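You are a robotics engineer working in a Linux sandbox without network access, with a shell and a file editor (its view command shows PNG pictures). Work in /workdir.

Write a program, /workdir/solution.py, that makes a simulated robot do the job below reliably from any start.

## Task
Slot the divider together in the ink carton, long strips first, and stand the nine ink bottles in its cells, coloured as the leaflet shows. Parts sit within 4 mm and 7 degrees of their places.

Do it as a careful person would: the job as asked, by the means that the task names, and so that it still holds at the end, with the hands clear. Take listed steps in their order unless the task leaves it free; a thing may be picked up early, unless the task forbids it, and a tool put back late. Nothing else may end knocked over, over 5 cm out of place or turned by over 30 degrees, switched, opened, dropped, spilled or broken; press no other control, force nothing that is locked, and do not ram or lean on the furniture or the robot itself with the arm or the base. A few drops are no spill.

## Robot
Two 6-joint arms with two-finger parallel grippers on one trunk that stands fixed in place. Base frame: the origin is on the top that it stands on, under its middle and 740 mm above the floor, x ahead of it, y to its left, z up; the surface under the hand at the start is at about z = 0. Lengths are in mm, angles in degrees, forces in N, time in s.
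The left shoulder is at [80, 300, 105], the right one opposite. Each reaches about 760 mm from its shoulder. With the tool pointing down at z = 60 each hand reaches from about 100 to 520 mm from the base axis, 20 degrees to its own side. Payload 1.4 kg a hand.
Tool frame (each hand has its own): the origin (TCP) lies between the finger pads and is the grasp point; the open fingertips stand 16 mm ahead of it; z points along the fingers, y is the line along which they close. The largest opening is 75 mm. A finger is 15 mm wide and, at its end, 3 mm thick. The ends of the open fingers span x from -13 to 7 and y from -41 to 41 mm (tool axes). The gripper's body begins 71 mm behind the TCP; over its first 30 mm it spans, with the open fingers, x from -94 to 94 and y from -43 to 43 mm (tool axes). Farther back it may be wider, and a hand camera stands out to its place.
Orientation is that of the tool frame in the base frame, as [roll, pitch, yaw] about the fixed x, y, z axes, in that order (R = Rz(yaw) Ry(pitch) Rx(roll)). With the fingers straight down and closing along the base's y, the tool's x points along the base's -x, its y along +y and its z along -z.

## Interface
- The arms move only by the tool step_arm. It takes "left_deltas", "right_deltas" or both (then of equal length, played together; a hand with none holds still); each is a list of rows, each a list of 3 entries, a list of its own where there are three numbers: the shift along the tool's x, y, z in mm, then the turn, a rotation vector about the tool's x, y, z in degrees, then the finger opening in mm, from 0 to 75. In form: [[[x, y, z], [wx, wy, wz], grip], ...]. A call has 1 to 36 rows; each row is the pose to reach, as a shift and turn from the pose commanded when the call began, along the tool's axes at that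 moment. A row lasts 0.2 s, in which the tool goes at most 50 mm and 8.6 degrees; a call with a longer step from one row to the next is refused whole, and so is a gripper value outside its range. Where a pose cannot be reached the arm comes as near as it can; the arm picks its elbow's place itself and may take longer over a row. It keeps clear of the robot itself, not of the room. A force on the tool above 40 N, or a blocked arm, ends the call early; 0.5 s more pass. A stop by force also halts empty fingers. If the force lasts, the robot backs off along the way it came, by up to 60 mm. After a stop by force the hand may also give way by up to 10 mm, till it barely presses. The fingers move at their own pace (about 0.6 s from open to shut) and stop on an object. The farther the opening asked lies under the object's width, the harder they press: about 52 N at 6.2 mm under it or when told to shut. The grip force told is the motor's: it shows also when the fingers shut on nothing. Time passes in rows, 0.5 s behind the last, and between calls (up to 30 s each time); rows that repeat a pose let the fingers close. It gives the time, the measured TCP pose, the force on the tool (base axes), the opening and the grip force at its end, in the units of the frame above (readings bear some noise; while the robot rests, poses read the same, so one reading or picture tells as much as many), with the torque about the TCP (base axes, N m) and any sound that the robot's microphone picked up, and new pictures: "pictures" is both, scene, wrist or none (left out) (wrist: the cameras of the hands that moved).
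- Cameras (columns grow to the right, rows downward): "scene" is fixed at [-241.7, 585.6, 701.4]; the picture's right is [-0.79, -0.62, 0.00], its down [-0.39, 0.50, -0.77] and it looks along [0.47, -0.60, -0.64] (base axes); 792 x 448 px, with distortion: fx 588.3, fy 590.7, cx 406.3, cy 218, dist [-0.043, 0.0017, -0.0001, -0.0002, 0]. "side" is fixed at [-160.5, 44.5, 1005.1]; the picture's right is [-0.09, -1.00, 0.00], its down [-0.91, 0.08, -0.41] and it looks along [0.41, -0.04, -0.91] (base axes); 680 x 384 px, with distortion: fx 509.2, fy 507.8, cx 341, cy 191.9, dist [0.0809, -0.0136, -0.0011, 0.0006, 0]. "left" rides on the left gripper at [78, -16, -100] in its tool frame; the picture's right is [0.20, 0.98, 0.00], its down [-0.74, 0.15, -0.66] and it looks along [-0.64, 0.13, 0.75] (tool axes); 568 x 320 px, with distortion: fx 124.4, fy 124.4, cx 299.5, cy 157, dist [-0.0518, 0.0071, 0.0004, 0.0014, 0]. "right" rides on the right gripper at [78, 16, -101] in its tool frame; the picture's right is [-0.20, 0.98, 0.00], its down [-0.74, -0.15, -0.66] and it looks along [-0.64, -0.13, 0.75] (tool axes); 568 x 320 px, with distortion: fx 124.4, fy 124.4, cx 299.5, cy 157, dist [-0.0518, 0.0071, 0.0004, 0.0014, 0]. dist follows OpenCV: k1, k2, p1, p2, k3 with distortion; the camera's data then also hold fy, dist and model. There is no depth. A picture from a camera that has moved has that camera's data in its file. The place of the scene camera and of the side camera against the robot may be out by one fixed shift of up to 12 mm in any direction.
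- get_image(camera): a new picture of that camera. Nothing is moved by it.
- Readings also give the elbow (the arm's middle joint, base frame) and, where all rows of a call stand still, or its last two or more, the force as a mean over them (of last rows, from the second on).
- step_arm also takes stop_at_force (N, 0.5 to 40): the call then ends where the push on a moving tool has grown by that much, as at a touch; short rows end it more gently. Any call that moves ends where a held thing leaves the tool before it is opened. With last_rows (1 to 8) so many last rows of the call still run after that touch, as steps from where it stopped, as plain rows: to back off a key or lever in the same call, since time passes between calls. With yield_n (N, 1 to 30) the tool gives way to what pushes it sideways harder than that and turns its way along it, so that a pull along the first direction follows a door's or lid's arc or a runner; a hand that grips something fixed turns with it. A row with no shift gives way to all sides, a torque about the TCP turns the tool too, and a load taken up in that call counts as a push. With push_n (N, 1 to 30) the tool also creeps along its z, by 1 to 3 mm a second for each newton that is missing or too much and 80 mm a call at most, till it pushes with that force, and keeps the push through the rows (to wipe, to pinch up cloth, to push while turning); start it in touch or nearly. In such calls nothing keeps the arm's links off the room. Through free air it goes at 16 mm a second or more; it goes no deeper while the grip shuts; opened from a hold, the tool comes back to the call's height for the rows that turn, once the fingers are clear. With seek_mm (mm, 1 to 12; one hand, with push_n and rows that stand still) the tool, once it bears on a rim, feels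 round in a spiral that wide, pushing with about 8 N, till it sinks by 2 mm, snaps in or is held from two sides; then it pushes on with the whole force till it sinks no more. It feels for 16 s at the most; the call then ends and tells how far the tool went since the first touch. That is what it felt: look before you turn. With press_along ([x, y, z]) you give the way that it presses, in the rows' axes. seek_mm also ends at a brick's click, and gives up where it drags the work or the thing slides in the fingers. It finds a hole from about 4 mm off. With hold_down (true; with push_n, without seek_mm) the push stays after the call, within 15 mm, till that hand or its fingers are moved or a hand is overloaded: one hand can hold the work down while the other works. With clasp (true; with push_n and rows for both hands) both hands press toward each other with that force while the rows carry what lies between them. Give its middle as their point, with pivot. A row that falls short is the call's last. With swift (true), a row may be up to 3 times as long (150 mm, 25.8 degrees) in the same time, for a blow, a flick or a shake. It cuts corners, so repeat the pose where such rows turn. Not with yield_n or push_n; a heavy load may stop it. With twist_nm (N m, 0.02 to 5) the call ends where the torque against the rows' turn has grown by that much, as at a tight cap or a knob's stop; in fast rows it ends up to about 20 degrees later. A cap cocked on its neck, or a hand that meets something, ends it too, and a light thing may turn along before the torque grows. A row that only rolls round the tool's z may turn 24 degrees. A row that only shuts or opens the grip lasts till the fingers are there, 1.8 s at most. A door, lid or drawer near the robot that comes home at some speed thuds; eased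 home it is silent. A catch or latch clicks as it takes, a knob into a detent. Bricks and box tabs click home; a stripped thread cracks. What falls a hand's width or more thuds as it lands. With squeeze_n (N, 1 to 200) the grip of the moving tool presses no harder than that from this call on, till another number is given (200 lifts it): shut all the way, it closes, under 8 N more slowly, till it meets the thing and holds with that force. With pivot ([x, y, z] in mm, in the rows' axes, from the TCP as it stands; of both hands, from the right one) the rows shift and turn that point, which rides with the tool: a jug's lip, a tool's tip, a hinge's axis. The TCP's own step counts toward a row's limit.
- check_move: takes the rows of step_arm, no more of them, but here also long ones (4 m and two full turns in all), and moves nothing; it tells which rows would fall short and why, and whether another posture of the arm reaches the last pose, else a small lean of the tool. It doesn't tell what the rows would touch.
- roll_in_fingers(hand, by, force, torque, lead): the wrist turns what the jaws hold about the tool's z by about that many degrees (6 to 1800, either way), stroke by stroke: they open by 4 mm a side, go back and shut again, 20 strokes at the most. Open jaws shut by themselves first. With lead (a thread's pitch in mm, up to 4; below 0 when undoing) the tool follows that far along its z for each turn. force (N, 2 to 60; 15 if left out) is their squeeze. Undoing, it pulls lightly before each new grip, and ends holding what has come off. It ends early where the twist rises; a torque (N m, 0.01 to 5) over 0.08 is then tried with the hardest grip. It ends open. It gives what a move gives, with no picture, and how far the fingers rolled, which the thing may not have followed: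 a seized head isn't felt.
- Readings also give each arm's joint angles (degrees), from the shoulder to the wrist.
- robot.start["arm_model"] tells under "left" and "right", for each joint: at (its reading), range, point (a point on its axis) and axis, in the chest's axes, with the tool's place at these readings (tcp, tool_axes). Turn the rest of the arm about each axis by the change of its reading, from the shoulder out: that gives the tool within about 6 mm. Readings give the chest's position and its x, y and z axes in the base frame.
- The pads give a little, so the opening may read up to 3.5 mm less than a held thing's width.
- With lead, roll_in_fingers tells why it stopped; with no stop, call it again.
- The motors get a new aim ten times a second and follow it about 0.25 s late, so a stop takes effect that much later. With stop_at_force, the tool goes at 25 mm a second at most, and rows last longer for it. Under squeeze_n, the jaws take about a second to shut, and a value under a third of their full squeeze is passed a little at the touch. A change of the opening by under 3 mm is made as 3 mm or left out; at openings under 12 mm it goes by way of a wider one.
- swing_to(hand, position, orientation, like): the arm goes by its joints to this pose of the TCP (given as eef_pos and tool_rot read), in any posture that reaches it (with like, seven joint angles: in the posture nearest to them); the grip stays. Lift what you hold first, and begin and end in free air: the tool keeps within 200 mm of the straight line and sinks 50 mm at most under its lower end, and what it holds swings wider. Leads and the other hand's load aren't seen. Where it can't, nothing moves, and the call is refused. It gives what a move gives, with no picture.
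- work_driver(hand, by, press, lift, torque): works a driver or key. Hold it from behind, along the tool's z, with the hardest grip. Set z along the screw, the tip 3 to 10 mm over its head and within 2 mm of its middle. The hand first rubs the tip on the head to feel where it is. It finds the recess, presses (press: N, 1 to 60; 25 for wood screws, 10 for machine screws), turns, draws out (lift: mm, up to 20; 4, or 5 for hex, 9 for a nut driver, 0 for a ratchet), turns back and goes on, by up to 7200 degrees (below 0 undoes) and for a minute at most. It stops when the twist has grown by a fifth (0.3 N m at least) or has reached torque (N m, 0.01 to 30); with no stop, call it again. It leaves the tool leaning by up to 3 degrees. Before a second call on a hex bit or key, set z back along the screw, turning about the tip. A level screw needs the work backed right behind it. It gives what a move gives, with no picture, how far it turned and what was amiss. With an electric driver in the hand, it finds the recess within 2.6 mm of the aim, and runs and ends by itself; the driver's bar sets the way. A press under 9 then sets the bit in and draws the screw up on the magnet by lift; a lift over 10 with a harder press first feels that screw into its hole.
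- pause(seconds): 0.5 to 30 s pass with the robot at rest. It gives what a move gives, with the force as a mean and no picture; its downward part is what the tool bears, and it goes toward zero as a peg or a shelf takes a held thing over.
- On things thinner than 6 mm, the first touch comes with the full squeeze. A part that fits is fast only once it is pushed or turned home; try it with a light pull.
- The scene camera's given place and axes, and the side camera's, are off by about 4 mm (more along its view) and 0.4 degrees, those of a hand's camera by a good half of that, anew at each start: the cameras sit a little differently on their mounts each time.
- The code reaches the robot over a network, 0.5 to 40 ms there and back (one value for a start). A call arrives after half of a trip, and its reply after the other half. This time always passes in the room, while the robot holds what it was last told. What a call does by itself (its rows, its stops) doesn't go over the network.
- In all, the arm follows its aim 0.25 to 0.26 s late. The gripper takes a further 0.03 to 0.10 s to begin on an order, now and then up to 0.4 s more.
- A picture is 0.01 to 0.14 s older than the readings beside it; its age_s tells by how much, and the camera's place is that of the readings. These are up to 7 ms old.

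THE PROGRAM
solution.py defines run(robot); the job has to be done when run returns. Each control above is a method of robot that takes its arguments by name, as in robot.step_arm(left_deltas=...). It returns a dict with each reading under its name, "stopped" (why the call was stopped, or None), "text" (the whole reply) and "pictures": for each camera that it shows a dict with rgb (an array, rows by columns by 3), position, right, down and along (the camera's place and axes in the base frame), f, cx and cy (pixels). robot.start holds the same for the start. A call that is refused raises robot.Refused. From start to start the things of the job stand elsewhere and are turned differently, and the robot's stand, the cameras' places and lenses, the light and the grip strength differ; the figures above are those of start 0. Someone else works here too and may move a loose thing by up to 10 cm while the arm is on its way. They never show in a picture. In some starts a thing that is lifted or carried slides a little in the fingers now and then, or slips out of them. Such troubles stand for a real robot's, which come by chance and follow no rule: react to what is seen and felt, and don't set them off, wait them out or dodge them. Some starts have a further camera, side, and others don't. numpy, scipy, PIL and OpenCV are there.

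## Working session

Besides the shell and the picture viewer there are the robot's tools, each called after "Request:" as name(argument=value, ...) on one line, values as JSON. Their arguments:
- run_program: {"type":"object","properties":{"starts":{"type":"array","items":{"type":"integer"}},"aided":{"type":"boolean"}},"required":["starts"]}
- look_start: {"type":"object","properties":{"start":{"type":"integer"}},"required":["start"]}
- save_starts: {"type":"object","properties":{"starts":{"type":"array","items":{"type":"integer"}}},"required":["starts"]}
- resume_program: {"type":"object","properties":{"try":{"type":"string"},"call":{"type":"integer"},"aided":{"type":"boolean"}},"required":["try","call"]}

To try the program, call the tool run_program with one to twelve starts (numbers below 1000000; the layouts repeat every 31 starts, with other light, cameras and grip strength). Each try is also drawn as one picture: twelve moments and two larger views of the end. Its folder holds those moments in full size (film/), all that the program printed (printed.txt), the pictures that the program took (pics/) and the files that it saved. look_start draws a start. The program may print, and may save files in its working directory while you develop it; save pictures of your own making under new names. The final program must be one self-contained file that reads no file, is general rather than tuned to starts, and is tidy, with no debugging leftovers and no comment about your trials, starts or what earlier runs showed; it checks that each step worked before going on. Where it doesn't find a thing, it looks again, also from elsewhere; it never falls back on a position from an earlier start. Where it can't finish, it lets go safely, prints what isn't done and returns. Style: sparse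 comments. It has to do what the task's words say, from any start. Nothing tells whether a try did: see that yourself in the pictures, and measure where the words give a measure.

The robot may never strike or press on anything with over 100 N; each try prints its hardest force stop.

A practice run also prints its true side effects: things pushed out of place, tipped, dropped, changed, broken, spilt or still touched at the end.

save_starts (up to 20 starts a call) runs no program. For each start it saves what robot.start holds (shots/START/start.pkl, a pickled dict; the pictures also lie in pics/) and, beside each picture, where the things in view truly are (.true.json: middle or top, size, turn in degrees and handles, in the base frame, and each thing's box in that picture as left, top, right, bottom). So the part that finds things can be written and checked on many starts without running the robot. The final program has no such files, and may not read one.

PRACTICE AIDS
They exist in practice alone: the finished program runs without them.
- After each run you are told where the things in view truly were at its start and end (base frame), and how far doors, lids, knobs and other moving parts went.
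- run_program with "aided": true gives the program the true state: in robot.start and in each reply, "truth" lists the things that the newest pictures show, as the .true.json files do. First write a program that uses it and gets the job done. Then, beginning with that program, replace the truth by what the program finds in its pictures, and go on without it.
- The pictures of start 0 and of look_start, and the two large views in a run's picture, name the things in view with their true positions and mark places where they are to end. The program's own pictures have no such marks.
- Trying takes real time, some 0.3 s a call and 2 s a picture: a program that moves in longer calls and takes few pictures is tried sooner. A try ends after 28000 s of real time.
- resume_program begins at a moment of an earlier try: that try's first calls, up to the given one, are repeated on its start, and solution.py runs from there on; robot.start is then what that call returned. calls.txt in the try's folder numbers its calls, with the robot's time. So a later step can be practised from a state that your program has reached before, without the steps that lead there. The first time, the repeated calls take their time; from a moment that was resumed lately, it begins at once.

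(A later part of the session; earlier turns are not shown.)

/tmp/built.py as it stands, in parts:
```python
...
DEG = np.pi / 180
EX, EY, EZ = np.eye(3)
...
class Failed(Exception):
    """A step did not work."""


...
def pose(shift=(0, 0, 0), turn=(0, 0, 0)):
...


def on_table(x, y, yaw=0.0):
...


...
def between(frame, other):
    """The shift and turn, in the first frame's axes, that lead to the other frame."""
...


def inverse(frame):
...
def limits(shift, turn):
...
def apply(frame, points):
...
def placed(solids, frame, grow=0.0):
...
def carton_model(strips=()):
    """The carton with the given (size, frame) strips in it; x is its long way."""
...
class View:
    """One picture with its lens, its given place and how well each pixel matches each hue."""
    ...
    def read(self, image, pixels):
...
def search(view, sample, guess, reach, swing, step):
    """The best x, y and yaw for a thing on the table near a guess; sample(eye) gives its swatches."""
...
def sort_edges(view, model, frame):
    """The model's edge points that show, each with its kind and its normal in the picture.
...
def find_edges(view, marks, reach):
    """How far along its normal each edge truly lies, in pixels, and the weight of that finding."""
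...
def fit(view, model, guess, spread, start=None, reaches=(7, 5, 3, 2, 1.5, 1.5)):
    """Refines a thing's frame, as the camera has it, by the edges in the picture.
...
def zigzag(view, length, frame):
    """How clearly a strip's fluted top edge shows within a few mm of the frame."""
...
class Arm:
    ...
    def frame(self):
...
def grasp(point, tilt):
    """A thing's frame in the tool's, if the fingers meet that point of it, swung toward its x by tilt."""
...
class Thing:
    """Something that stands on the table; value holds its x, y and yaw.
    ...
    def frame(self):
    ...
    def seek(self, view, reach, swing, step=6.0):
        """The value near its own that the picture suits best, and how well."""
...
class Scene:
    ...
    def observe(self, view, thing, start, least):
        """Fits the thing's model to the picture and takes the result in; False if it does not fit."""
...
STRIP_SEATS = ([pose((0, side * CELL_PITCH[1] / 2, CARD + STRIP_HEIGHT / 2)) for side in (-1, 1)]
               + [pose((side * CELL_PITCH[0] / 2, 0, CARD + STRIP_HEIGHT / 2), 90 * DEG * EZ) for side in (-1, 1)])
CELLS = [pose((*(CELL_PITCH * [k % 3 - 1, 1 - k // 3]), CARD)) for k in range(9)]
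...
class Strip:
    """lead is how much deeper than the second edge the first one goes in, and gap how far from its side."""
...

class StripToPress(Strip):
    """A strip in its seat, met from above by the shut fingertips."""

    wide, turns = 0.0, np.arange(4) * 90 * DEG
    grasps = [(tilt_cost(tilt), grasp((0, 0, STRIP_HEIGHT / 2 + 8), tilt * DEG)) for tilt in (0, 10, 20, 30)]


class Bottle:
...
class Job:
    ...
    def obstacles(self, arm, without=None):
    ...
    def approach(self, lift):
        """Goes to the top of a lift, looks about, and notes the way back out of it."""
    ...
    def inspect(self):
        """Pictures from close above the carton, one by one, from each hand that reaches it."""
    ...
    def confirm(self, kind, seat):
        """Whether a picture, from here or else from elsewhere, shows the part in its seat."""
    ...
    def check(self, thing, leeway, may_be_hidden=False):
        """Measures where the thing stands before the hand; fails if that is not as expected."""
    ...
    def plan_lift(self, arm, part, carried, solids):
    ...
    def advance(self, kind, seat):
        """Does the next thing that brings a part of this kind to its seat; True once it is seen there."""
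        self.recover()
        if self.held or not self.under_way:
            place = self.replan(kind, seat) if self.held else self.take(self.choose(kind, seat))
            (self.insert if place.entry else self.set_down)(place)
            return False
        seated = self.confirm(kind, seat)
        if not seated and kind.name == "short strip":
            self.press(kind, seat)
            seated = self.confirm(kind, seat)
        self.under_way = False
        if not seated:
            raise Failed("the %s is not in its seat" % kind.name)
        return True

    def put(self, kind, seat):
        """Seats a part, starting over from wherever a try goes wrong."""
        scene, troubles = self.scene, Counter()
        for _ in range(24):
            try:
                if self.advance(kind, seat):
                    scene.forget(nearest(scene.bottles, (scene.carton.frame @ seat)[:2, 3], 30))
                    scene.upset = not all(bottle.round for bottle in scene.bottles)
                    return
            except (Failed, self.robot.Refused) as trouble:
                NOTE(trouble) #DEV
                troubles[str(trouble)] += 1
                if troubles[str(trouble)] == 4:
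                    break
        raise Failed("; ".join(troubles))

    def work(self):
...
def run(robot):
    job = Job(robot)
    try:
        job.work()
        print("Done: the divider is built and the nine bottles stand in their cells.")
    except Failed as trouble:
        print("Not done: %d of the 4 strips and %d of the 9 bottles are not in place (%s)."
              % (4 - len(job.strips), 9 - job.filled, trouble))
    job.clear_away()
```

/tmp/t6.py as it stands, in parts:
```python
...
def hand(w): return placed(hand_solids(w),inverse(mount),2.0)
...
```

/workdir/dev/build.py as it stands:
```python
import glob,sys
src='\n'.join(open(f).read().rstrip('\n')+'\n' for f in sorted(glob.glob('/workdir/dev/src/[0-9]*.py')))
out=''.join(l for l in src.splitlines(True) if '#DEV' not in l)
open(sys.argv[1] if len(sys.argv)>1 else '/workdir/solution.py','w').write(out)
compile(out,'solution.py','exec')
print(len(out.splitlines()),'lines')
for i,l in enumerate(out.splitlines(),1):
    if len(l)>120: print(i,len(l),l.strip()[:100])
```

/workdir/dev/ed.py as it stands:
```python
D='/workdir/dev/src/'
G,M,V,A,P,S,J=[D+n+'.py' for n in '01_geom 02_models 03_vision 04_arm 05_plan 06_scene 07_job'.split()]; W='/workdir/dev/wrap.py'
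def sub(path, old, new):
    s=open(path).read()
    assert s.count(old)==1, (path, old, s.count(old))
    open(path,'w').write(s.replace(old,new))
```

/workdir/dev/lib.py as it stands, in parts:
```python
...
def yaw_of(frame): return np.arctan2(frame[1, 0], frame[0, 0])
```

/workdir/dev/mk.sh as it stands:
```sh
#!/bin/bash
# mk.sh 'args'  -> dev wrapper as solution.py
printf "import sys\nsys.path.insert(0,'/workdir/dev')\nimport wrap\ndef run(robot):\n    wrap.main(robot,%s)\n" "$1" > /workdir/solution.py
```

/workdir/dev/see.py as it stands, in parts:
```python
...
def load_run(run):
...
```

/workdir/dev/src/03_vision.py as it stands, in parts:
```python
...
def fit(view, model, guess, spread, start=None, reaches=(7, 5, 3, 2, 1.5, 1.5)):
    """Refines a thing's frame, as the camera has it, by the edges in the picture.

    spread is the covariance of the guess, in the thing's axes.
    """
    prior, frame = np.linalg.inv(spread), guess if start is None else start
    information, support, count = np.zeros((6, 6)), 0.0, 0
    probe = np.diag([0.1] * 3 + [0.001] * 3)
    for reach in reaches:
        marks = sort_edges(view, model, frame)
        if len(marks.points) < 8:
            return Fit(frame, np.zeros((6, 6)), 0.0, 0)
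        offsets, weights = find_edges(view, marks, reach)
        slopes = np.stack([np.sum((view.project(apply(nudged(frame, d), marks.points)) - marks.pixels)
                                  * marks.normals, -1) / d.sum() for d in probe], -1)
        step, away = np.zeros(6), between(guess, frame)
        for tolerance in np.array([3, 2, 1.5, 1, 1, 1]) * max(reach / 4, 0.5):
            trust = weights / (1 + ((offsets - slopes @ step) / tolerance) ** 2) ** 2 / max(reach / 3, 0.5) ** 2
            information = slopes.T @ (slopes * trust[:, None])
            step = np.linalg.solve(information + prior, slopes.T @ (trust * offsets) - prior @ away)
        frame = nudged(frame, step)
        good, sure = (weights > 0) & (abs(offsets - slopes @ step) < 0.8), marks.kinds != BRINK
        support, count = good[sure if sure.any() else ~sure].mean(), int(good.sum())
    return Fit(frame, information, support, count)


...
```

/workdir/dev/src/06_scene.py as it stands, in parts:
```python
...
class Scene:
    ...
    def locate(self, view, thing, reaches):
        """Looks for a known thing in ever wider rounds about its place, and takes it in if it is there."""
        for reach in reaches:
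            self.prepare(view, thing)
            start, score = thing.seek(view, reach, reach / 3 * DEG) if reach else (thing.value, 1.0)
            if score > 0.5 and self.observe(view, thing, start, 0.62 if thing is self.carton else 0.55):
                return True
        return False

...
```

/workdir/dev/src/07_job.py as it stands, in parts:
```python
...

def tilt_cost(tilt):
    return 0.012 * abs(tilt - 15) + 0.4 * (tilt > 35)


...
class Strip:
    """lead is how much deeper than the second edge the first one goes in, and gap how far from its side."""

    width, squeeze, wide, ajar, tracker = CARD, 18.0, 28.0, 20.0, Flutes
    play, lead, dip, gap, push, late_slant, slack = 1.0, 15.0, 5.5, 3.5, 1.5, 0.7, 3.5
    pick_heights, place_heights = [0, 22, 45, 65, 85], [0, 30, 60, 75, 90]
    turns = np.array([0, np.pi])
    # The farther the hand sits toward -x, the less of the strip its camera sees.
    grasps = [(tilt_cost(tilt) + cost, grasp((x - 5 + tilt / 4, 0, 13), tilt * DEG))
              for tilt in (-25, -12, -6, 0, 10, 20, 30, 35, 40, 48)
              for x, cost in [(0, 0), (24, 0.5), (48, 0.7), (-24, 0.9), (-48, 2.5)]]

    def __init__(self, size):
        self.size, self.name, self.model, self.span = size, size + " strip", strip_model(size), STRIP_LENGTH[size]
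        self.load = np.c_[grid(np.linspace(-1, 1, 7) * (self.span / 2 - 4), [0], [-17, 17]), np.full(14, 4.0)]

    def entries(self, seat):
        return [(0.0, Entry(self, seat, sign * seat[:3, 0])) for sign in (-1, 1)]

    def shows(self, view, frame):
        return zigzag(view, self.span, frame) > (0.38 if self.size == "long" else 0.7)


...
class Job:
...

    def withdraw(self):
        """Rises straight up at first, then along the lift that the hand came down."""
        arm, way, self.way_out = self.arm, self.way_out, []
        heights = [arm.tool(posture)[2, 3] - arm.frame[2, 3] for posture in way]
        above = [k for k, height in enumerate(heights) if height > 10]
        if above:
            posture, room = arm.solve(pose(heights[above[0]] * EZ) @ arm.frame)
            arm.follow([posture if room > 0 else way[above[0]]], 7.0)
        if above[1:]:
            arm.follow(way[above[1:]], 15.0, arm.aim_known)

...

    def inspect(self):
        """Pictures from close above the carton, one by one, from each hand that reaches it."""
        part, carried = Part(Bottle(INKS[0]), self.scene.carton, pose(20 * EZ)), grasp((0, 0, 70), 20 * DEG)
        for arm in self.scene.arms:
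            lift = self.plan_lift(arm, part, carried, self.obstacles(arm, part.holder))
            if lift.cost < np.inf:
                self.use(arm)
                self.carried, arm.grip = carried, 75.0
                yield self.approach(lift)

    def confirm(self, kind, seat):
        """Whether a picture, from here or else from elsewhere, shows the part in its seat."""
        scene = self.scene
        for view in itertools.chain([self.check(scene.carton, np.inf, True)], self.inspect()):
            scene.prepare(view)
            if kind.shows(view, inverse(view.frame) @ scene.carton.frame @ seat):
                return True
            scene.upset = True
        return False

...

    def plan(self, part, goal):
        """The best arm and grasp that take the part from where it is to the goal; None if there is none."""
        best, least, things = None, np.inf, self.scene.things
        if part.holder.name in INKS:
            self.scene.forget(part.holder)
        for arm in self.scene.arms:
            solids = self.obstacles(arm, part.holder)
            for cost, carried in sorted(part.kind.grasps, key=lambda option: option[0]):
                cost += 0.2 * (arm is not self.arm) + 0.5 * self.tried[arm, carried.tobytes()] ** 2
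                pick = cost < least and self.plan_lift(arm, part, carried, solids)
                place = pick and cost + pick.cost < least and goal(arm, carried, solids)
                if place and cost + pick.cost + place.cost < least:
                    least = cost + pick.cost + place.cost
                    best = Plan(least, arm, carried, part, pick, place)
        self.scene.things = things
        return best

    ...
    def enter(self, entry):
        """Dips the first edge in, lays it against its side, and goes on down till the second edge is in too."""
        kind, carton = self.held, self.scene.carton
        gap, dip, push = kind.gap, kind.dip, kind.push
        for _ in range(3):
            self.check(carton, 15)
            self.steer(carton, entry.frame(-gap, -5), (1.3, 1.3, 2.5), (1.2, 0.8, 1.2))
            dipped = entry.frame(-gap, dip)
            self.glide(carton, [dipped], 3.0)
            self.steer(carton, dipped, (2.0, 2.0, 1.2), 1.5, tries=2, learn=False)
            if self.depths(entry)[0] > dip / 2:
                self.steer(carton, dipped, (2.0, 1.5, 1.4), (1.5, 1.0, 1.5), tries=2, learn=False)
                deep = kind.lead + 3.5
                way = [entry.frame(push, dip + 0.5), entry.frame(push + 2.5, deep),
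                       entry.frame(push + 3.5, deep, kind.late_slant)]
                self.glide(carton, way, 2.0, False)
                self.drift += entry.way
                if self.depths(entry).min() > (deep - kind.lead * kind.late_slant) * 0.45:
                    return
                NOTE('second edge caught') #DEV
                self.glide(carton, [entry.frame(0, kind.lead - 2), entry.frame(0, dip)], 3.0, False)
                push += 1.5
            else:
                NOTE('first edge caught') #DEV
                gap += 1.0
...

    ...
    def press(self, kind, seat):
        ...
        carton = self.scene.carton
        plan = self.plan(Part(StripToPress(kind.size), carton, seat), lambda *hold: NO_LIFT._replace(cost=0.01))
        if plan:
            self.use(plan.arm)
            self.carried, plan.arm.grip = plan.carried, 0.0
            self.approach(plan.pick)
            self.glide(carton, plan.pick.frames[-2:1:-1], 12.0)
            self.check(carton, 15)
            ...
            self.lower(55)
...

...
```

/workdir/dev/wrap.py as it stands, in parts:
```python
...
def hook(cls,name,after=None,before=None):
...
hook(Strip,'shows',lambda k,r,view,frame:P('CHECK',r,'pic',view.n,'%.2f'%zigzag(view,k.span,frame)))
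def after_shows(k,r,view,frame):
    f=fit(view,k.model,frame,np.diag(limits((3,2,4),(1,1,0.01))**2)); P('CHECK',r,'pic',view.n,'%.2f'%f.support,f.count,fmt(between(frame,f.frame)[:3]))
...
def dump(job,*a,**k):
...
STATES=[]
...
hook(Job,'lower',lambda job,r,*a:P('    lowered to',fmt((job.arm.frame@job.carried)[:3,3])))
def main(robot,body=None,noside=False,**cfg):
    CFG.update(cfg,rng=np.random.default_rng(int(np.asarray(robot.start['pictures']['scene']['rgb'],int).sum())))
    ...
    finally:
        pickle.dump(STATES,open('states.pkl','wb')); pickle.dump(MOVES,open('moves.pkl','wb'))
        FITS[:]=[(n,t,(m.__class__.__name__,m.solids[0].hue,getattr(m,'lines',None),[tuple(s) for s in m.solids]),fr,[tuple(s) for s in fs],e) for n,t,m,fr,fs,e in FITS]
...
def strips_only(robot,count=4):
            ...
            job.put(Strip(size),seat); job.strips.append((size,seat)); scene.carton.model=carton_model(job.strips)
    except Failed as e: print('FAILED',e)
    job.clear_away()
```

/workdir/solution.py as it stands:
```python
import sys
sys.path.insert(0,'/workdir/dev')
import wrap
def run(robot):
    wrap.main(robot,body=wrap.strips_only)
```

View /tmp/m.png

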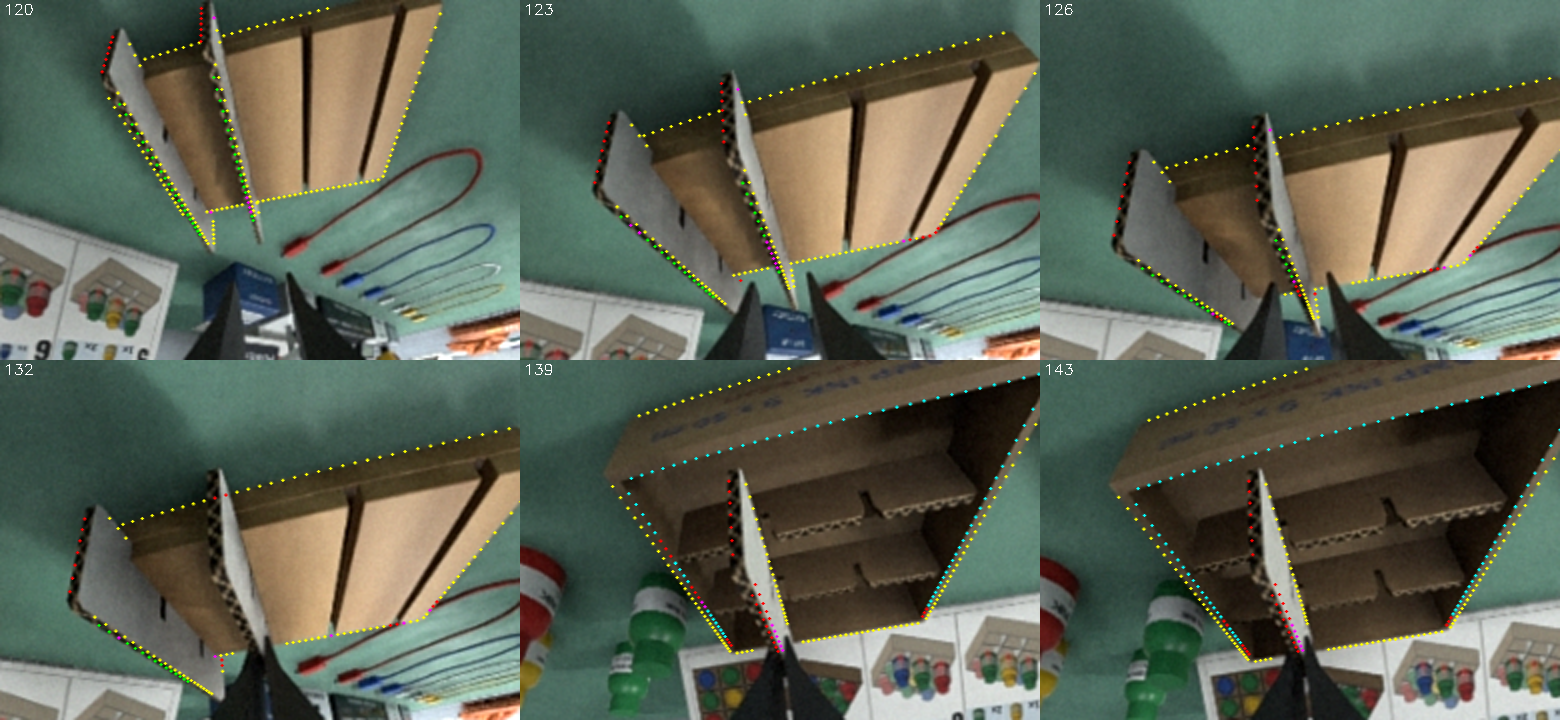

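```bash
cd /workdir/dev; cat > /tmp/t7.py <<'EOF'
import glob,re,numpy as np
np.set_printoptions(suppress=True,precision=1,linewidth=150)
E={}; D={}; notes={}
for f in sorted(glob.glob('/workdir/runs/0[12][0-9]_*/trace.txt')):
    if int(f.split('/')[-2][:3])<17: continue
    kind=None; first=False
    for l in open(f):
        m=re.search(r'PLAN (\w+) .*tilt (\S+) x (\S+)',l)
        if m: kind=m.group(1) if m.group(1) in('long','short') else 'bottle'; tilt=float(m.group(2)); nd=0; notes.setdefault(kind,[0,0,0])[0]+=1
        m=re.search(r'true-est (\S+) (\S+) (\S+)',l)
        if m: last=list(map(float,m.groups()))
        m=re.search(r'depths (\S+) (\S+)',l)
        if m:
            if nd==0: E.setdefault(kind,[]).append(last+[tilt,float(m.group(1))])
            if nd==1: D.setdefault(kind,[]).append([float(m.group(1)),float(m.group(2))])
            nd+=1
        if 'first edge' in l: notes[kind][1]+=1; print(f.split('/')[-2],kind,'first')
        if 'second edge' in l: notes[kind][2]+=1; print(f.split('/')[-2],kind,'second')
for k,v in E.items():
    v=np.array(v); print(k,len(v),notes[k]); print(np.percentile(v,[0,2,10,50,90,98,100],axis=0).T); print(np.percentile(D[k],[0,2,10,50,90,98,100],axis=0).T)
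EOF
python /tmp/t7.py; grep -n "PLAN long" -A32 ../runs/021_start59/trace.txt | awk '/PLAN long/{c++} c==2' | tail -18 | cut -c1-170;  awk '/PLAN long/{c++} c==2' ../runs/021_start59/trace.txt | sed -n 22,40p | cut -c1-170
```

```text
018_start3 bottle second
019_start14 short first
019_start2 bottle second
019_start2 bottle first
019_start2 bottle first
019_start2 bottle first
021_start51 bottle first
021_start53 bottle first
021_start53 bottle second
021_start53 bottle first
021_start53 bottle second
021_start53 bottle second
021_start53 bottle second
021_start54 bottle first
021_start56 bottle second
long 66 [87, 0, 0]
[[-2.5 -2.4 -1.4 -0.3  1.2  1.7  1.8]
 [-1.2 -1.  -0.6 -0.   0.7  1.   1.3]
 [-1.4 -0.9 -0.6  0.1  0.7  1.4  1.4]
 [-6.   0.   0.  10.  10.  20.  20. ]
 [ 3.7  4.3  4.5  5.5  6.6  7.1  7.4]]
[[15.3 16.7 17.6 18.9 20.2 20.8 22.2]
 [ 5.8  6.2  6.8  8.1  9.5  9.7 10.8]]
short 64 [77, 1, 0]
[[-1.2 -0.9 -0.5 -0.   0.5  0.8  0.8]
 [-2.5 -2.1 -1.5  0.2  1.7  3.1  4.8]
 [-0.8 -0.8 -0.2  0.7  1.6  2.9 14. ]
 [-6.   0.  20.  20.  30.  30.  35. ]
 [ 4.2  4.3  4.7  5.5  6.6  6.8  7.4]]
[[15.6 16.1 17.3 18.8 20.4 21.2 21.7]
 [ 4.9  5.8  6.6  8.  10.1 11.7 13.2]]
bottle 181 [281, 7, 7]
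[[-2.3 -1.5 -0.9 -0.2  0.6  1.5  3.1]
 [-3.9 -2.7 -1.4  0.1  1.3  2.4 23.4]
 [-2.4 -1.6 -0.7  0.5  2.   3.6  4.3]
 [-6.   6.  12.  22.  32.  42.  50. ]
 [-0.4  2.6  3.9  5.1  6.3  7.2  9. ]]
[[ 1.9  3.6 11.9 13.5 15.7 16.7 17.4]
 [-7.8 -2.9  7.4 10.7 13.7 15.3 16.3]]
83- 443   pic 30 carton out 4.1 sup 1.00 n 230 surp 2 at 402.8 -390.5 -3.9 | rel 3.7 25.7 116.0 0.1 -0.3 -1.2 | true-est -0.5 -0.4 0.0 tilt 1
84- 449       go#89 rows 6 err -0.1 0.5 1.0 | 0.1 0.1 -0.4 0.4 0.1 0.7 F -8.3 -1.1 -2.8
85- 450   pic 31 held 0.93 -0.0 -0.0 0.0 0.0 0.0 -0.0 w 3.6 
86- 451   pic 31 carton out 1.4 sup 1.00 n 206 surp 3 at 402.1 -391.4 -4.3 | rel -1.9 23.8 83.8 -0.0 6.0 -0.5 | true-est 0.3 -0.9 0.2 tilt 5
87- 452       go#91 rows 1 err -1.0 0.2 0.2 | 0.0 0.0 -0.0 0.3 0.0 0.1 F -3.3 0.2 -1.8
88- 452     steer 0.9 -1.2 0.0 0.4 -0.1 0.3 -0.2
89- 454       go#92 rows 6 err -0.6 0.5 -1.4 | 0.0 0.0 0.3 -0.2 -0.2 -0.4 F 3.3 -0.6 2.1
90- 455       go#93 rows 1 err 2.9 -0.2 2.3 | 0.0 0.0 -0.6 -0.1 -0.0 0.3 F -1.6 -0.1 -2.5
91- 456       go#94 rows 1 err -1.4 0.2 0.3 | 0.0 0.0 -0.0 0.4 0.0 -0.1 F 5.0 -0.4 2.1
92- 456     steer 0.8 -1.6 0.1 0.2 -0.0 0.3 0.1
93- 457   pic 32 held 0.93 -0.0 -0.0 0.0 -0.0 -0.0 0.0 w 3.6 
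94- 458   pic 32 carton out 2.0 sup 1.00 n 190 surp 6 at 403.2 -391.5 -4.5 | rel -3.8 23.6 72.4 -0.0 6.2 0.4 | true-est -0.8 -0.9 -0.4 tilt 5
95- 458     depths 6.7 -9.8
96- 460       go#96 rows 1 err -2.9 0.7 -0.6 | 0.0 0.0 0.2 0.5 0.0 0.1 F -0.4 0.5 -1.4
97- 461       go#97 rows 1 err 1.7 -0.2 1.7 | 0.0 0.0 -0.4 0.0 0.0 0.2 F -3.4 0.3 -1.6
98- 461     steer 1.3 1.6 0.1 1.9 -0.0 -0.5 -0.3
99- 464       go#98 rows 12 err -1.3 0.1 0.5 | -0.0 0.0 -0.1 0.5 -0.0 -0.2 F 7.6 -0.7 1.3
100- 466   pic 33 held 0.86 -0.4 -0.0 -0.3 0.0 -2.6 -0.0 w 3.6 SLID
 454       go#92 rows 6 err -0.6 0.5 -1.4 | 0.0 0.0 0.3 -0.2 -0.2 -0.4 F 3.3 -0.6 2.1
 455       go#93 rows 1 err 2.9 -0.2 2.3 | 0.0 0.0 -0.6 -0.1 -0.0 0.3 F -1.6 -0.1 -2.5
 456       go#94 rows 1 err -1.4 0.2 0.3 | 0.0 0.0 -0.0 0.4 0.0 -0.1 F 5.0 -0.4 2.1
 456     steer 0.8 -1.6 0.1 0.2 -0.0 0.3 0.1
 457   pic 32 held 0.93 -0.0 -0.0 0.0 -0.0 -0.0 0.0 w 3.6 
 458   pic 32 carton out 2.0 sup 1.00 n 190 surp 6 at 403.2 -391.5 -4.5 | rel -3.8 23.6 72.4 -0.0 6.2 0.4 | true-est -0.8 -0.9 -0.4 tilt 5
 458     depths 6.7 -9.8
 460       go#96 rows 1 err -2.9 0.7 -0.6 | 0.0 0.0 0.2 0.5 0.0 0.1 F -0.4 0.5 -1.4
 461       go#97 rows 1 err 1.7 -0.2 1.7 | 0.0 0.0 -0.4 0.0 0.0 0.2 F -3.4 0.3 -1.6
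 461     steer 1.3 1.6 0.1 1.9 -0.0 -0.5 -0.3
 464       go#98 rows 12 err -1.3 0.1 0.5 | -0.0 0.0 -0.1 0.5 -0.0 -0.2 F 7.6 -0.7 1.3
 466   pic 33 held 0.86 -0.4 -0.0 -0.3 0.0 -2.6 -0.0 w 3.6 SLID
 467   pic 33 carton out 3.3 sup 0.99 n 195 surp 11 at 405.8 -390.6 -5.3 | rel 1.2 22.3 57.9 0.0 1.7 0.9 | true-est -0.2 -0.1 -0.9 tilt 0
 467     depths 15.3 10.8
 472       go#100 rows 14 err -0.6 0.4 0.1 | -0.0 -0.1 0.1 0.1 0.0 0.8 F -0.9 1.0 2.4
 473   pic 34 held 0.87 -0.0 -0.0 0.0 0.0 0.0 -0.0 w 3.6 
 473   pic 34 carton out 1.4 sup 0.99 n 171 surp 4 at 406.2 -390.6 -5.1 | rel 0.1 23.7 31.2 0.1 -0.2 -0.9 | true-est -0.1 -0.6 -0.2 tilt 2
 474       go#102 rows 1 err 0.3 -0.0 1.5 | 0.0 -0.3 0.0 -0.0 0.0 0.0 F -2.3 0.7 2.1
 474     steer 0.5 0.1 -0.4 1.2 -0.0 -0.2 -0.2
```

```bash
cd /workdir/dev; python - <<'EOF'
import glob,re,numpy as np
np.set_printoptions(suppress=True,precision=2,linewidth=150)
S={}
for f in sorted(glob.glob('/workdir/runs/0[12][0-9]_*/trace.txt')):
    if int(f.split('/')[-2][:3])<17: continue
    for l in open(f):
        m=re.search(r'pic \d+ (\w+) out (\S+) sup (\S+) n (\d+)',l)
        if m:
            k=m.group(1) if m.group(1) in('stand','carton') else 'bottle'
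            S.setdefault(k,[]).append((float(m.group(3)),int(m.group(4)),f.split('/')[-2]))
for k,v in S.items():
    a=np.array([x[:2] for x in v]); print(k,len(v),np.percentile(a,[0,0.5,1,2,5,10,50],axis=0).T)
    from collections import Counter
    print(Counter(x[2] for x in v if x[0]<(0.66 if k!='carton' else 0.7)).most_common(8))
EOF
grep -h NOTE ../runs/0{17,18,19,20,21}_*/trace.txt | cut -c6- | sed -E 's/(red|green|blue|yellow)/ink/' | sort | uniq -c | sort -rn
```

```text
stand 486 [[  0.55   0.58   0.6    0.61   0.66   0.71   0.83]
 [ 80.    93.42  96.7  110.4  123.   131.   178.5 ]]
[('020_start43', 9), ('024_start201', 3), ('017_start9', 2), ('020_start35', 2), ('019_start12', 1), ('019_start14', 1), ('020_start45', 1), ('021_start52', 1)]
carton 2564 [[  0.     0.63   0.66   0.7    0.77   0.83   0.97]
 [  0.    19.    32.    43.26  62.    80.   151.  ]]
[('019_start6', 6), ('018_start11', 4), ('019_start2', 4), ('020_start38', 4), ('020_start45', 4), ('021_start51', 4), ('021_start56', 4), ('021_start53', 3)]
bottle 773 [[ 0.55  0.6   0.62  0.67  0.72  0.77  0.92]
 [12.   17.72 18.72 23.   37.   42.   50.  ]]
[('020_start43', 4), ('020_start35', 3), ('017_start2', 1), ('017_start9', 1), ('018_start10', 1), ('021_start49', 1), ('021_start52', 1), ('021_start55', 1)]
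     38 NOTE no ink bottle is in sight and in reach
     29 NOTE the carton is no longer there
     29 NOTE FORCED: the held thing left the tool
     21 NOTE the ink bottle is not in its seat
     18 NOTE the ink bottle has caught on an edge
     16 NOTE the ink is no longer there
     15 NOTE the short strip has caught on an edge
     14 NOTE the short strip does not go down
      8 NOTE first edge caught
      7 NOTE the right arm is held back
      7 NOTE second edge caught
      6 NOTE the short strip cannot reach its seat
      6 NOTE the carton has moved
      4 NOTE the left arm is held back
      4 NOTE the ink has moved
      4 NOTE the ink bottle does not go down
      4 NOTE stopped in row 6 (right hand): the held thing left the tool; the commanded pose is now the measuink one
      4 NOTE no short strip is in sight and in reach
      2 NOTE the stand is no longer there
      1 NOTE the stand has moved
      1 NOTE stopped in row 7 (right hand): the held thing left the tool; the commanded pose is now the measuink one
      1 NOTE stopped in row 16 (right hand): the held thing left the tool; the commanded pose is now the measuink one
```

```bash
cd /workdir/dev; cat > /tmp/t8.py <<'EOF'
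from see import *
def sup(v,m,fr):
    mk=sort_edges(v,m,fr)
    if len(mk.points)<8: return 0,0
    o,w=find_edges(v,mk,1.5); good=(w>0)&(abs(o)<0.8)
    return good[mk.kinds!=BRINK].mean(), good[(mk.kinds==OUTLINE)|(mk.kinds==STRIPE)].mean()
R=[]
for run in ['024_start201','020_start43','017_start9','020_start35','019_start12','021_start52','021_start55']:
    views,fits=load_run(run)
    for n,tag,m,fr,front,e in fits:
        if tag!='stand': continue
        v=views[n]; v.in_front=front; row=list(sup(v,m,fr))
        wrong=[]
        for d in ((0,44,0),(0,-44,0),(30,0,0),(0,20,0)):
            f=fit(v,m,fr@pose(d),np.diag(limits(4,1.5)**2)); wrong.append(sup(v,m,f.frame) if np.linalg.norm(between(fr,f.frame)[:3])>8 else (0,0))
        R.append(row+list(np.max(wrong,0)))
    print(run,np.array(R[-12:]).min(0)[:2],np.array(R[-12:]).max(0)[2:]); del views,fits
print(np.percentile(R,[0,5,50,95,100],axis=0).T)
EOF
PYTHONPATH=.:$PYTHONPATH python /tmp/t8.py
```

```text
024_start201 [0.59 0.68] [0.59 0.65]
020_start43 [0.55 0.66] [0.54 0.54]
017_start9 [0.63 0.64] [0.45 0.46]
020_start35 [0.6  0.78] [0.48 0.52]
019_start12 [0.59 0.73] [0.66 0.59]
021_start52 [0.58 0.69] [0.51 0.62]
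021_start55 [0.82 0.85] [0.55 0.6 ]
[[0.55 0.59 0.76 0.91 0.94]
 [0.6  0.69 0.85 0.92 0.94]
 [0.31 0.34 0.43 0.54 0.66]
 [0.31 0.34 0.43 0.56 0.65]]
```

```bash
cd /workdir/dev; cat > /tmp/e3.py <<'EOF'
from ed import *
sub(V,'''        good, sure = (weights > 0) & (abs(offsets - slopes @ step) < 0.8), marks.kinds != BRINK
        support, count = good[sure if sure.any() else ~sure].mean(), int(good.sum())
''','''        good = (weights > 0) & (abs(offsets - slopes @ step) < 0.8)
        support, count = np.average(good, weights=np.array([1.0, 0.001, 0.3, 1.0])[marks.kinds]), int(good.sum())
''')
sub(S,'''            if score > 0.5 and self.observe(view, thing, start, 0.62 if thing is self.carton else 0.55):
''','''            # Fewer edges will do where a wide search by hue comes back to the same place.
            stays = reach > 100 and score > 0.7 and np.linalg.norm((start - thing.value)[:2]) < 15
            least = (0.55 if thing.name in INKS else 0.62) - 0.17 * stays
            if score > 0.5 and self.observe(view, thing, start, least):
''')
sub(J,'1.0, 15.0, 5.5, 3.5, 1.5, 0.7, 3.5','1.0, 16.0, 8.0, 3.5, 1.5, 0.7, 3.5')
sub(J,'''[0] > dip / 2:''','''[0] > 0.6 * dip:''')
sub(J,'''entry.frame(push, dip + 0.5), entry''','''entry.frame(push, 1.15 * dip), entry''')
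EOF
PYTHONPATH=.:$PYTHONPATH python /tmp/e3.py; cat > /tmp/t9.py <<'EOF'
from see import *
import re
Z=[]
for run in ['024_start201','020_start43','021_start59','020_start35','021_start52','021_start55','021_start53','021_start51','021_start50','021_start49','021_start54','021_start56','021_start58','024_start207']:
    views,fits=load_run(run); tr=open(glob.glob('/workdir/runs/'+run+'*')[0]+'/trace.txt').read()
    pics=[int(x) for x in re.findall(r'CHECK True pic (\d+) \S+\n',tr)][:4]; out=[]
    for k,p in enumerate(pics):
        for n,tag,m,fr,front,e in fits:
            if n==p and tag=='carton':
                v=views[n]; v.in_front=front+placed(carton_model([(STAND_SLOTS[j][0],STRIP_SEATS[j]) for j in range(k)]).solids,fr)
                out.append(' '.join('%.2f'%zigzag(v,STRIP_LENGTH[STAND_SLOTS[j][0]],fr@STRIP_SEATS[j]@pose(0.3*EZ)) for j in range(k+1)))
    sc=[]
    for n,tag,m,fr,front,e in fits[:9]:
        if tag=='stand':
            v=views[n]; v.in_front=front; w=v.frame@fr; th=Thing('stand',m,[*w[:2,3],yaw_of(w)]); val,s=th.seek(v,120,40*DEG); sc.append('%.2f/%.0f'%(s,np.linalg.norm((val-th.value)[:2])))
    print(run,' | '.join(out),sc[:3]); del views,fits
EOF
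PYTHONPATH=.:$PYTHONPATH python /tmp/t9.py
```

```text
024_start201 0.70 | 0.75 0.83 | 0.56 0.81 0.94 | 0.49 0.76 0.94 0.90 ['0.92/0', '0.90/1', '0.91/1']
020_start43 0.69 | 0.76 0.68 | 0.57 0.20 0.89 | 0.81 0.50 0.93 0.92 ['0.90/5', '0.91/1', '0.91/3']
021_start59 0.85 | 0.04 0.90 ['0.91/1', '0.89/1', '0.87/0']
020_start35 0.66 | 0.58 0.54 | 0.66 0.17 0.86 | 0.72 0.22 0.89 0.90 ['0.93/3', '0.92/1', '0.92/1']
021_start52 0.66 | 0.76 0.74 | 0.71 0.36 0.89 | 0.81 0.41 0.92 0.93 ['0.93/3', '0.92/1', '0.90/1']
021_start55 0.76 | 0.77 0.78 | 0.69 0.78 0.95 | 0.70 0.85 0.90 0.93 ['0.92/3', '0.93/2', '0.92/1']
021_start53 0.91 | 0.81 0.86 | 0.56 0.73 0.87 | 0.60 0.82 0.91 0.90 ['0.93/0', '0.91/1', '0.91/1']
021_start51 0.85 | 0.84 0.86 | 0.71 0.80 0.91 | 0.67 0.76 0.94 0.92 ['0.93/0', '0.92/0', '0.91/0']
021_start50 0.79 | 0.75 0.80 | 0.59 0.78 0.93 | 0.81 0.80 0.93 0.95 ['0.91/3', '0.91/2', '0.90/3']
021_start49 0.81 | 0.82 0.84 | 0.65 0.82 0.94 | 0.72 0.83 0.93 0.93 ['0.93/1', '0.94/1', '0.92/0']
021_start54 0.89 | 0.86 0.83 | 0.64 0.70 0.92 | 0.60 0.75 0.92 0.91 ['0.93/0', '0.92/1', '0.93/1']
021_start56 0.83 | 0.74 0.77 | 0.65 0.77 0.93 | 0.62 0.84 0.91 0.93 ['0.93/3', '0.92/0', '0.91/1']
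021_start58 0.70 | 0.79 0.80 | 0.78 0.54 0.94 | 0.81 0.70 0.92 0.93 ['0.93/2', '0.92/1', '0.90/1']
024_start207 0.75 | 0.87 0.78 | 0.83 0.61 0.93 | 0.84 0.64 0.94 0.94 ['0.93/3', '0.92/1', '0.90/1']
```

```bash
cd /workdir/dev; cat > /tmp/e4.py <<'EOF'
from ed import *
sub(G,'''    """A step did not work."""
''','''    """A step did not work; it may be tried again."""


class Stuck(Exception):
    """The job cannot be finished."""
''')
sub(J,'''class StripToPress(Strip):''','''class EarlierStrip(Strip):
    """A strip that was seated before, and may now be seen from afar only."""

    def shows(self, view, frame):
        return zigzag(view, self.span, frame) > 0.15


class StripToPress(Strip):''')
sub(J,'''            seated = self.confirm(kind, seat)
        self.under_way = False
''','''            seated = self.confirm(kind, seat)
        # The long strips stand loose till a short one locks them.
        if len(self.strips) < 3 and not all(self.confirm(EarlierStrip(size), at) for size, at in self.strips):
            raise Stuck("a long strip has fallen over in the carton")
        self.under_way = False
''')
sub(J,'''        raise Failed("; ".join(troubles))''','''        raise Stuck("; ".join(troubles))''')
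sub(J,'''    except Failed as trouble:
        print("Not done''','''    except Stuck as trouble:
        print("Not done''')
sub(W,"except Failed as e: print('FAILED',e)","except Stuck as e: print('FAILED',e)")
sub(W,"def after_shows","hook(EarlierStrip,'shows',lambda k,r,view,frame:P('EARLIER',r,'pic',view.n,'%.2f'%zigzag(view,k.span,frame)))\ndef after_shows")
sub(W,'''        pickle.dump(STATES,''','''        report()
        pickle.dump(STATES,''')
sub(W,'''def main(''','''def report():
    T=TRUTH[0] and [v[-1] for v in VIEWS if v[-1] and any(t['name']=='ink carton' for t in v[-1])]
    if not T: return
    T=T[-1]; c=[t for t in T if t['name']=='ink carton'][0]; C=on_table(*c['centre'][:2],c['yaw']*DEG); out=[]
    for key,places in (('long',[s[:3,3] for s in STRIP_SEATS[:2]]),('short',[s[:3,3] for s in STRIP_SEATS[2:]]),('bottle',[s[:3,3]+39.5*EZ for s in CELLS])):
        e=[(min(np.linalg.norm(apply(inverse(C),t['centre'])-p) for p in places),t['tilt']) for t in T if key in t['name']]
        if e: out.append('%s %d: %.1f mm %d deg'%(key,len(e),*np.max(e,0)))
    print('worst',' | '.join(out)); P('WORST',*out)
def main(''')
EOF
PYTHONPATH=.:$PYTHONPATH python /tmp/e4.py; cat > /tmp/t10.py <<'EOF'
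from lib import *
import json,pickle
from PIL import Image
def load(run,n,name='right'):
    p='/workdir/runs/%s/pics/%03d_%s'%(run,n,name); d=json.load(open(p+'.json')); d['rgb']=np.array(Image.open(p+'.png').convert('RGB')); return View(d)
for n in (118,181,195):
    v=load('023_start207',n); m=carton_model(); th=Thing('carton',m,[405,-245,-85*DEG]); th.value,sc=th.seek(v,45,10*DEG); f=fit(v,m,inverse(v.frame)@th.frame,np.diag(limits(8,4)**2))
    v.in_front=placed(m.solids,f.frame)
    print(n,f.support,[zigzag(v,153,f.frame@s) for s in STRIP_SEATS[:2]])
EOF
PYTHONPATH=.:$PYTHONPATH python /tmp/t10.py; ./mk.sh "drops=0.1,most=1"
```

```text
118 0.5950358572680811 [np.float64(0.7666157856106105), np.float64(0.7620372700138485)]
181 0.818132769949852 [np.float64(0.16289775015923758), np.float64(0.11794784864539888)]
195 0.7616402054905972 [np.float64(0.27014336157383595), np.float64(0.18899316372681735)]
```

```bash
cd /workdir/dev; cat > /tmp/e5.py <<'EOF'
from ed import *
sub(J,'''class EarlierStrip(Strip):
    """A strip that was seated before, and may now be seen from afar only."""

    def shows(self, view, frame):
        return zigzag(view, self.span, frame) > 0.15


''','')
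sub(J,'self.confirm(EarlierStrip(size), at)','self.confirm(Strip(size), at)')
sub(W,"hook(EarlierStrip,'shows',lambda k,r,view,frame:P('EARLIER',r,'pic',view.n,'%.2f'%zigzag(view,k.span,frame)))\n","")
sub(J,'''    def inspect(self):
        """Pictures from close above the carton, one by one, from each hand that reaches it."""
        part, carried = Part(Bottle(INKS[0]), self.scene.carton, pose(20 * EZ)), grasp((0, 0, 70), 20 * DEG)
        for arm in self.scene.arms:
            lift = self.plan_lift(arm, part, carried, self.obstacles(arm, part.holder))
            if lift.cost < np.inf:
                self.use(arm)
                self.carried, arm.grip = carried, 75.0
                yield self.approach(lift)
''','''    def inspect(self, *parts):
        """Pictures, one by one, from above these parts and then above the carton's middle, with either hand."""
        arms = sorted(self.scene.arms, key=lambda arm: arm is not self.arm)
        for arm, part in itertools.product(arms, [*parts, Part(Bottle(INKS[0]), self.scene.carton, pose(20 * EZ))]):
            plan = self.plan(part, no_goal, [arm])
            if plan:
                yield self.hover(plan, 75.0)
''')
sub(J,'''        for view in itertools.chain([self.check(scene.carton, np.inf, True)], self.inspect()):
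''','''        others = self.inspect(Part(kind, scene.carton, seat))
        for view in itertools.chain([self.check(scene.carton, np.inf, True)], others):
''')
sub(J,'''    def withdraw(self):''','''    def hover(self, plan, opening):
        self.use(plan.arm)
        self.carried, plan.arm.grip = plan.carried, opening
        return self.approach(plan.pick)

    def withdraw(self):''')
sub(J,'''        self.use(arm)
        self.carried, arm.grip = plan.carried, kind.wide
        self.approach(plan.pick)
''','''        self.hover(plan, kind.wide)
''')
sub(J,'''lambda *hold: NO_LIFT._replace(cost=0.01))
        if plan:
            self.use(plan.arm)
            self.carried, plan.arm.grip = plan.carried, 0.0
            self.approach(plan.pick)
''','''no_goal)
        if plan:
            self.hover(plan, 0.0)
''')
sub(J,'''def tilt_cost(tilt):''','''def no_goal(arm, carried, solids):
    return NO_LIFT._replace(cost=0.0)


def tilt_cost(tilt):''')
sub(J,'def plan(self, part, goal):','def plan(self, part, goal, arms=None):')
sub(J,'''        for arm in self.scene.arms:
            solids = self.obstacles(arm, part.holder)''','''        for arm in arms or self.scene.arms:
            solids = self.obstacles(arm, part.holder)''')
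EOF
PYTHONPATH=.:$PYTHONPATH python /tmp/e5.py; python build.py /tmp/x.py; grep -n "upset" src/*.py
```

```text
1876 lines
src/06_scene.py:103:        self.things, self.carton, self.stand, self.views, self.upset = [], None, None, [], False
src/06_scene.py:282:                if view.visible(point * 0.9 if self.upset else point).all() and not self.seated(view, ink, point).any():
src/06_scene.py:295:        if bottle and bottle.round and bottle not in seen and found.score > (0.7 if self.upset else 0.55):
src/06_scene.py:300:        if self.upset and sharp and found.score < 0.88:
src/07_job.py:214:        if scene.upset and self.missing():
src/07_job.py:235:            scene.upset = True
src/07_job.py:270:                scene.upset = True
src/07_job.py:373:        self.stale = self.scene.upset = True
src/07_job.py:515:                self.held, self.stale, scene.upset = None, True, True
src/07_job.py:554:                    scene.upset = not all(bottle.round for bottle in scene.bottles)
```

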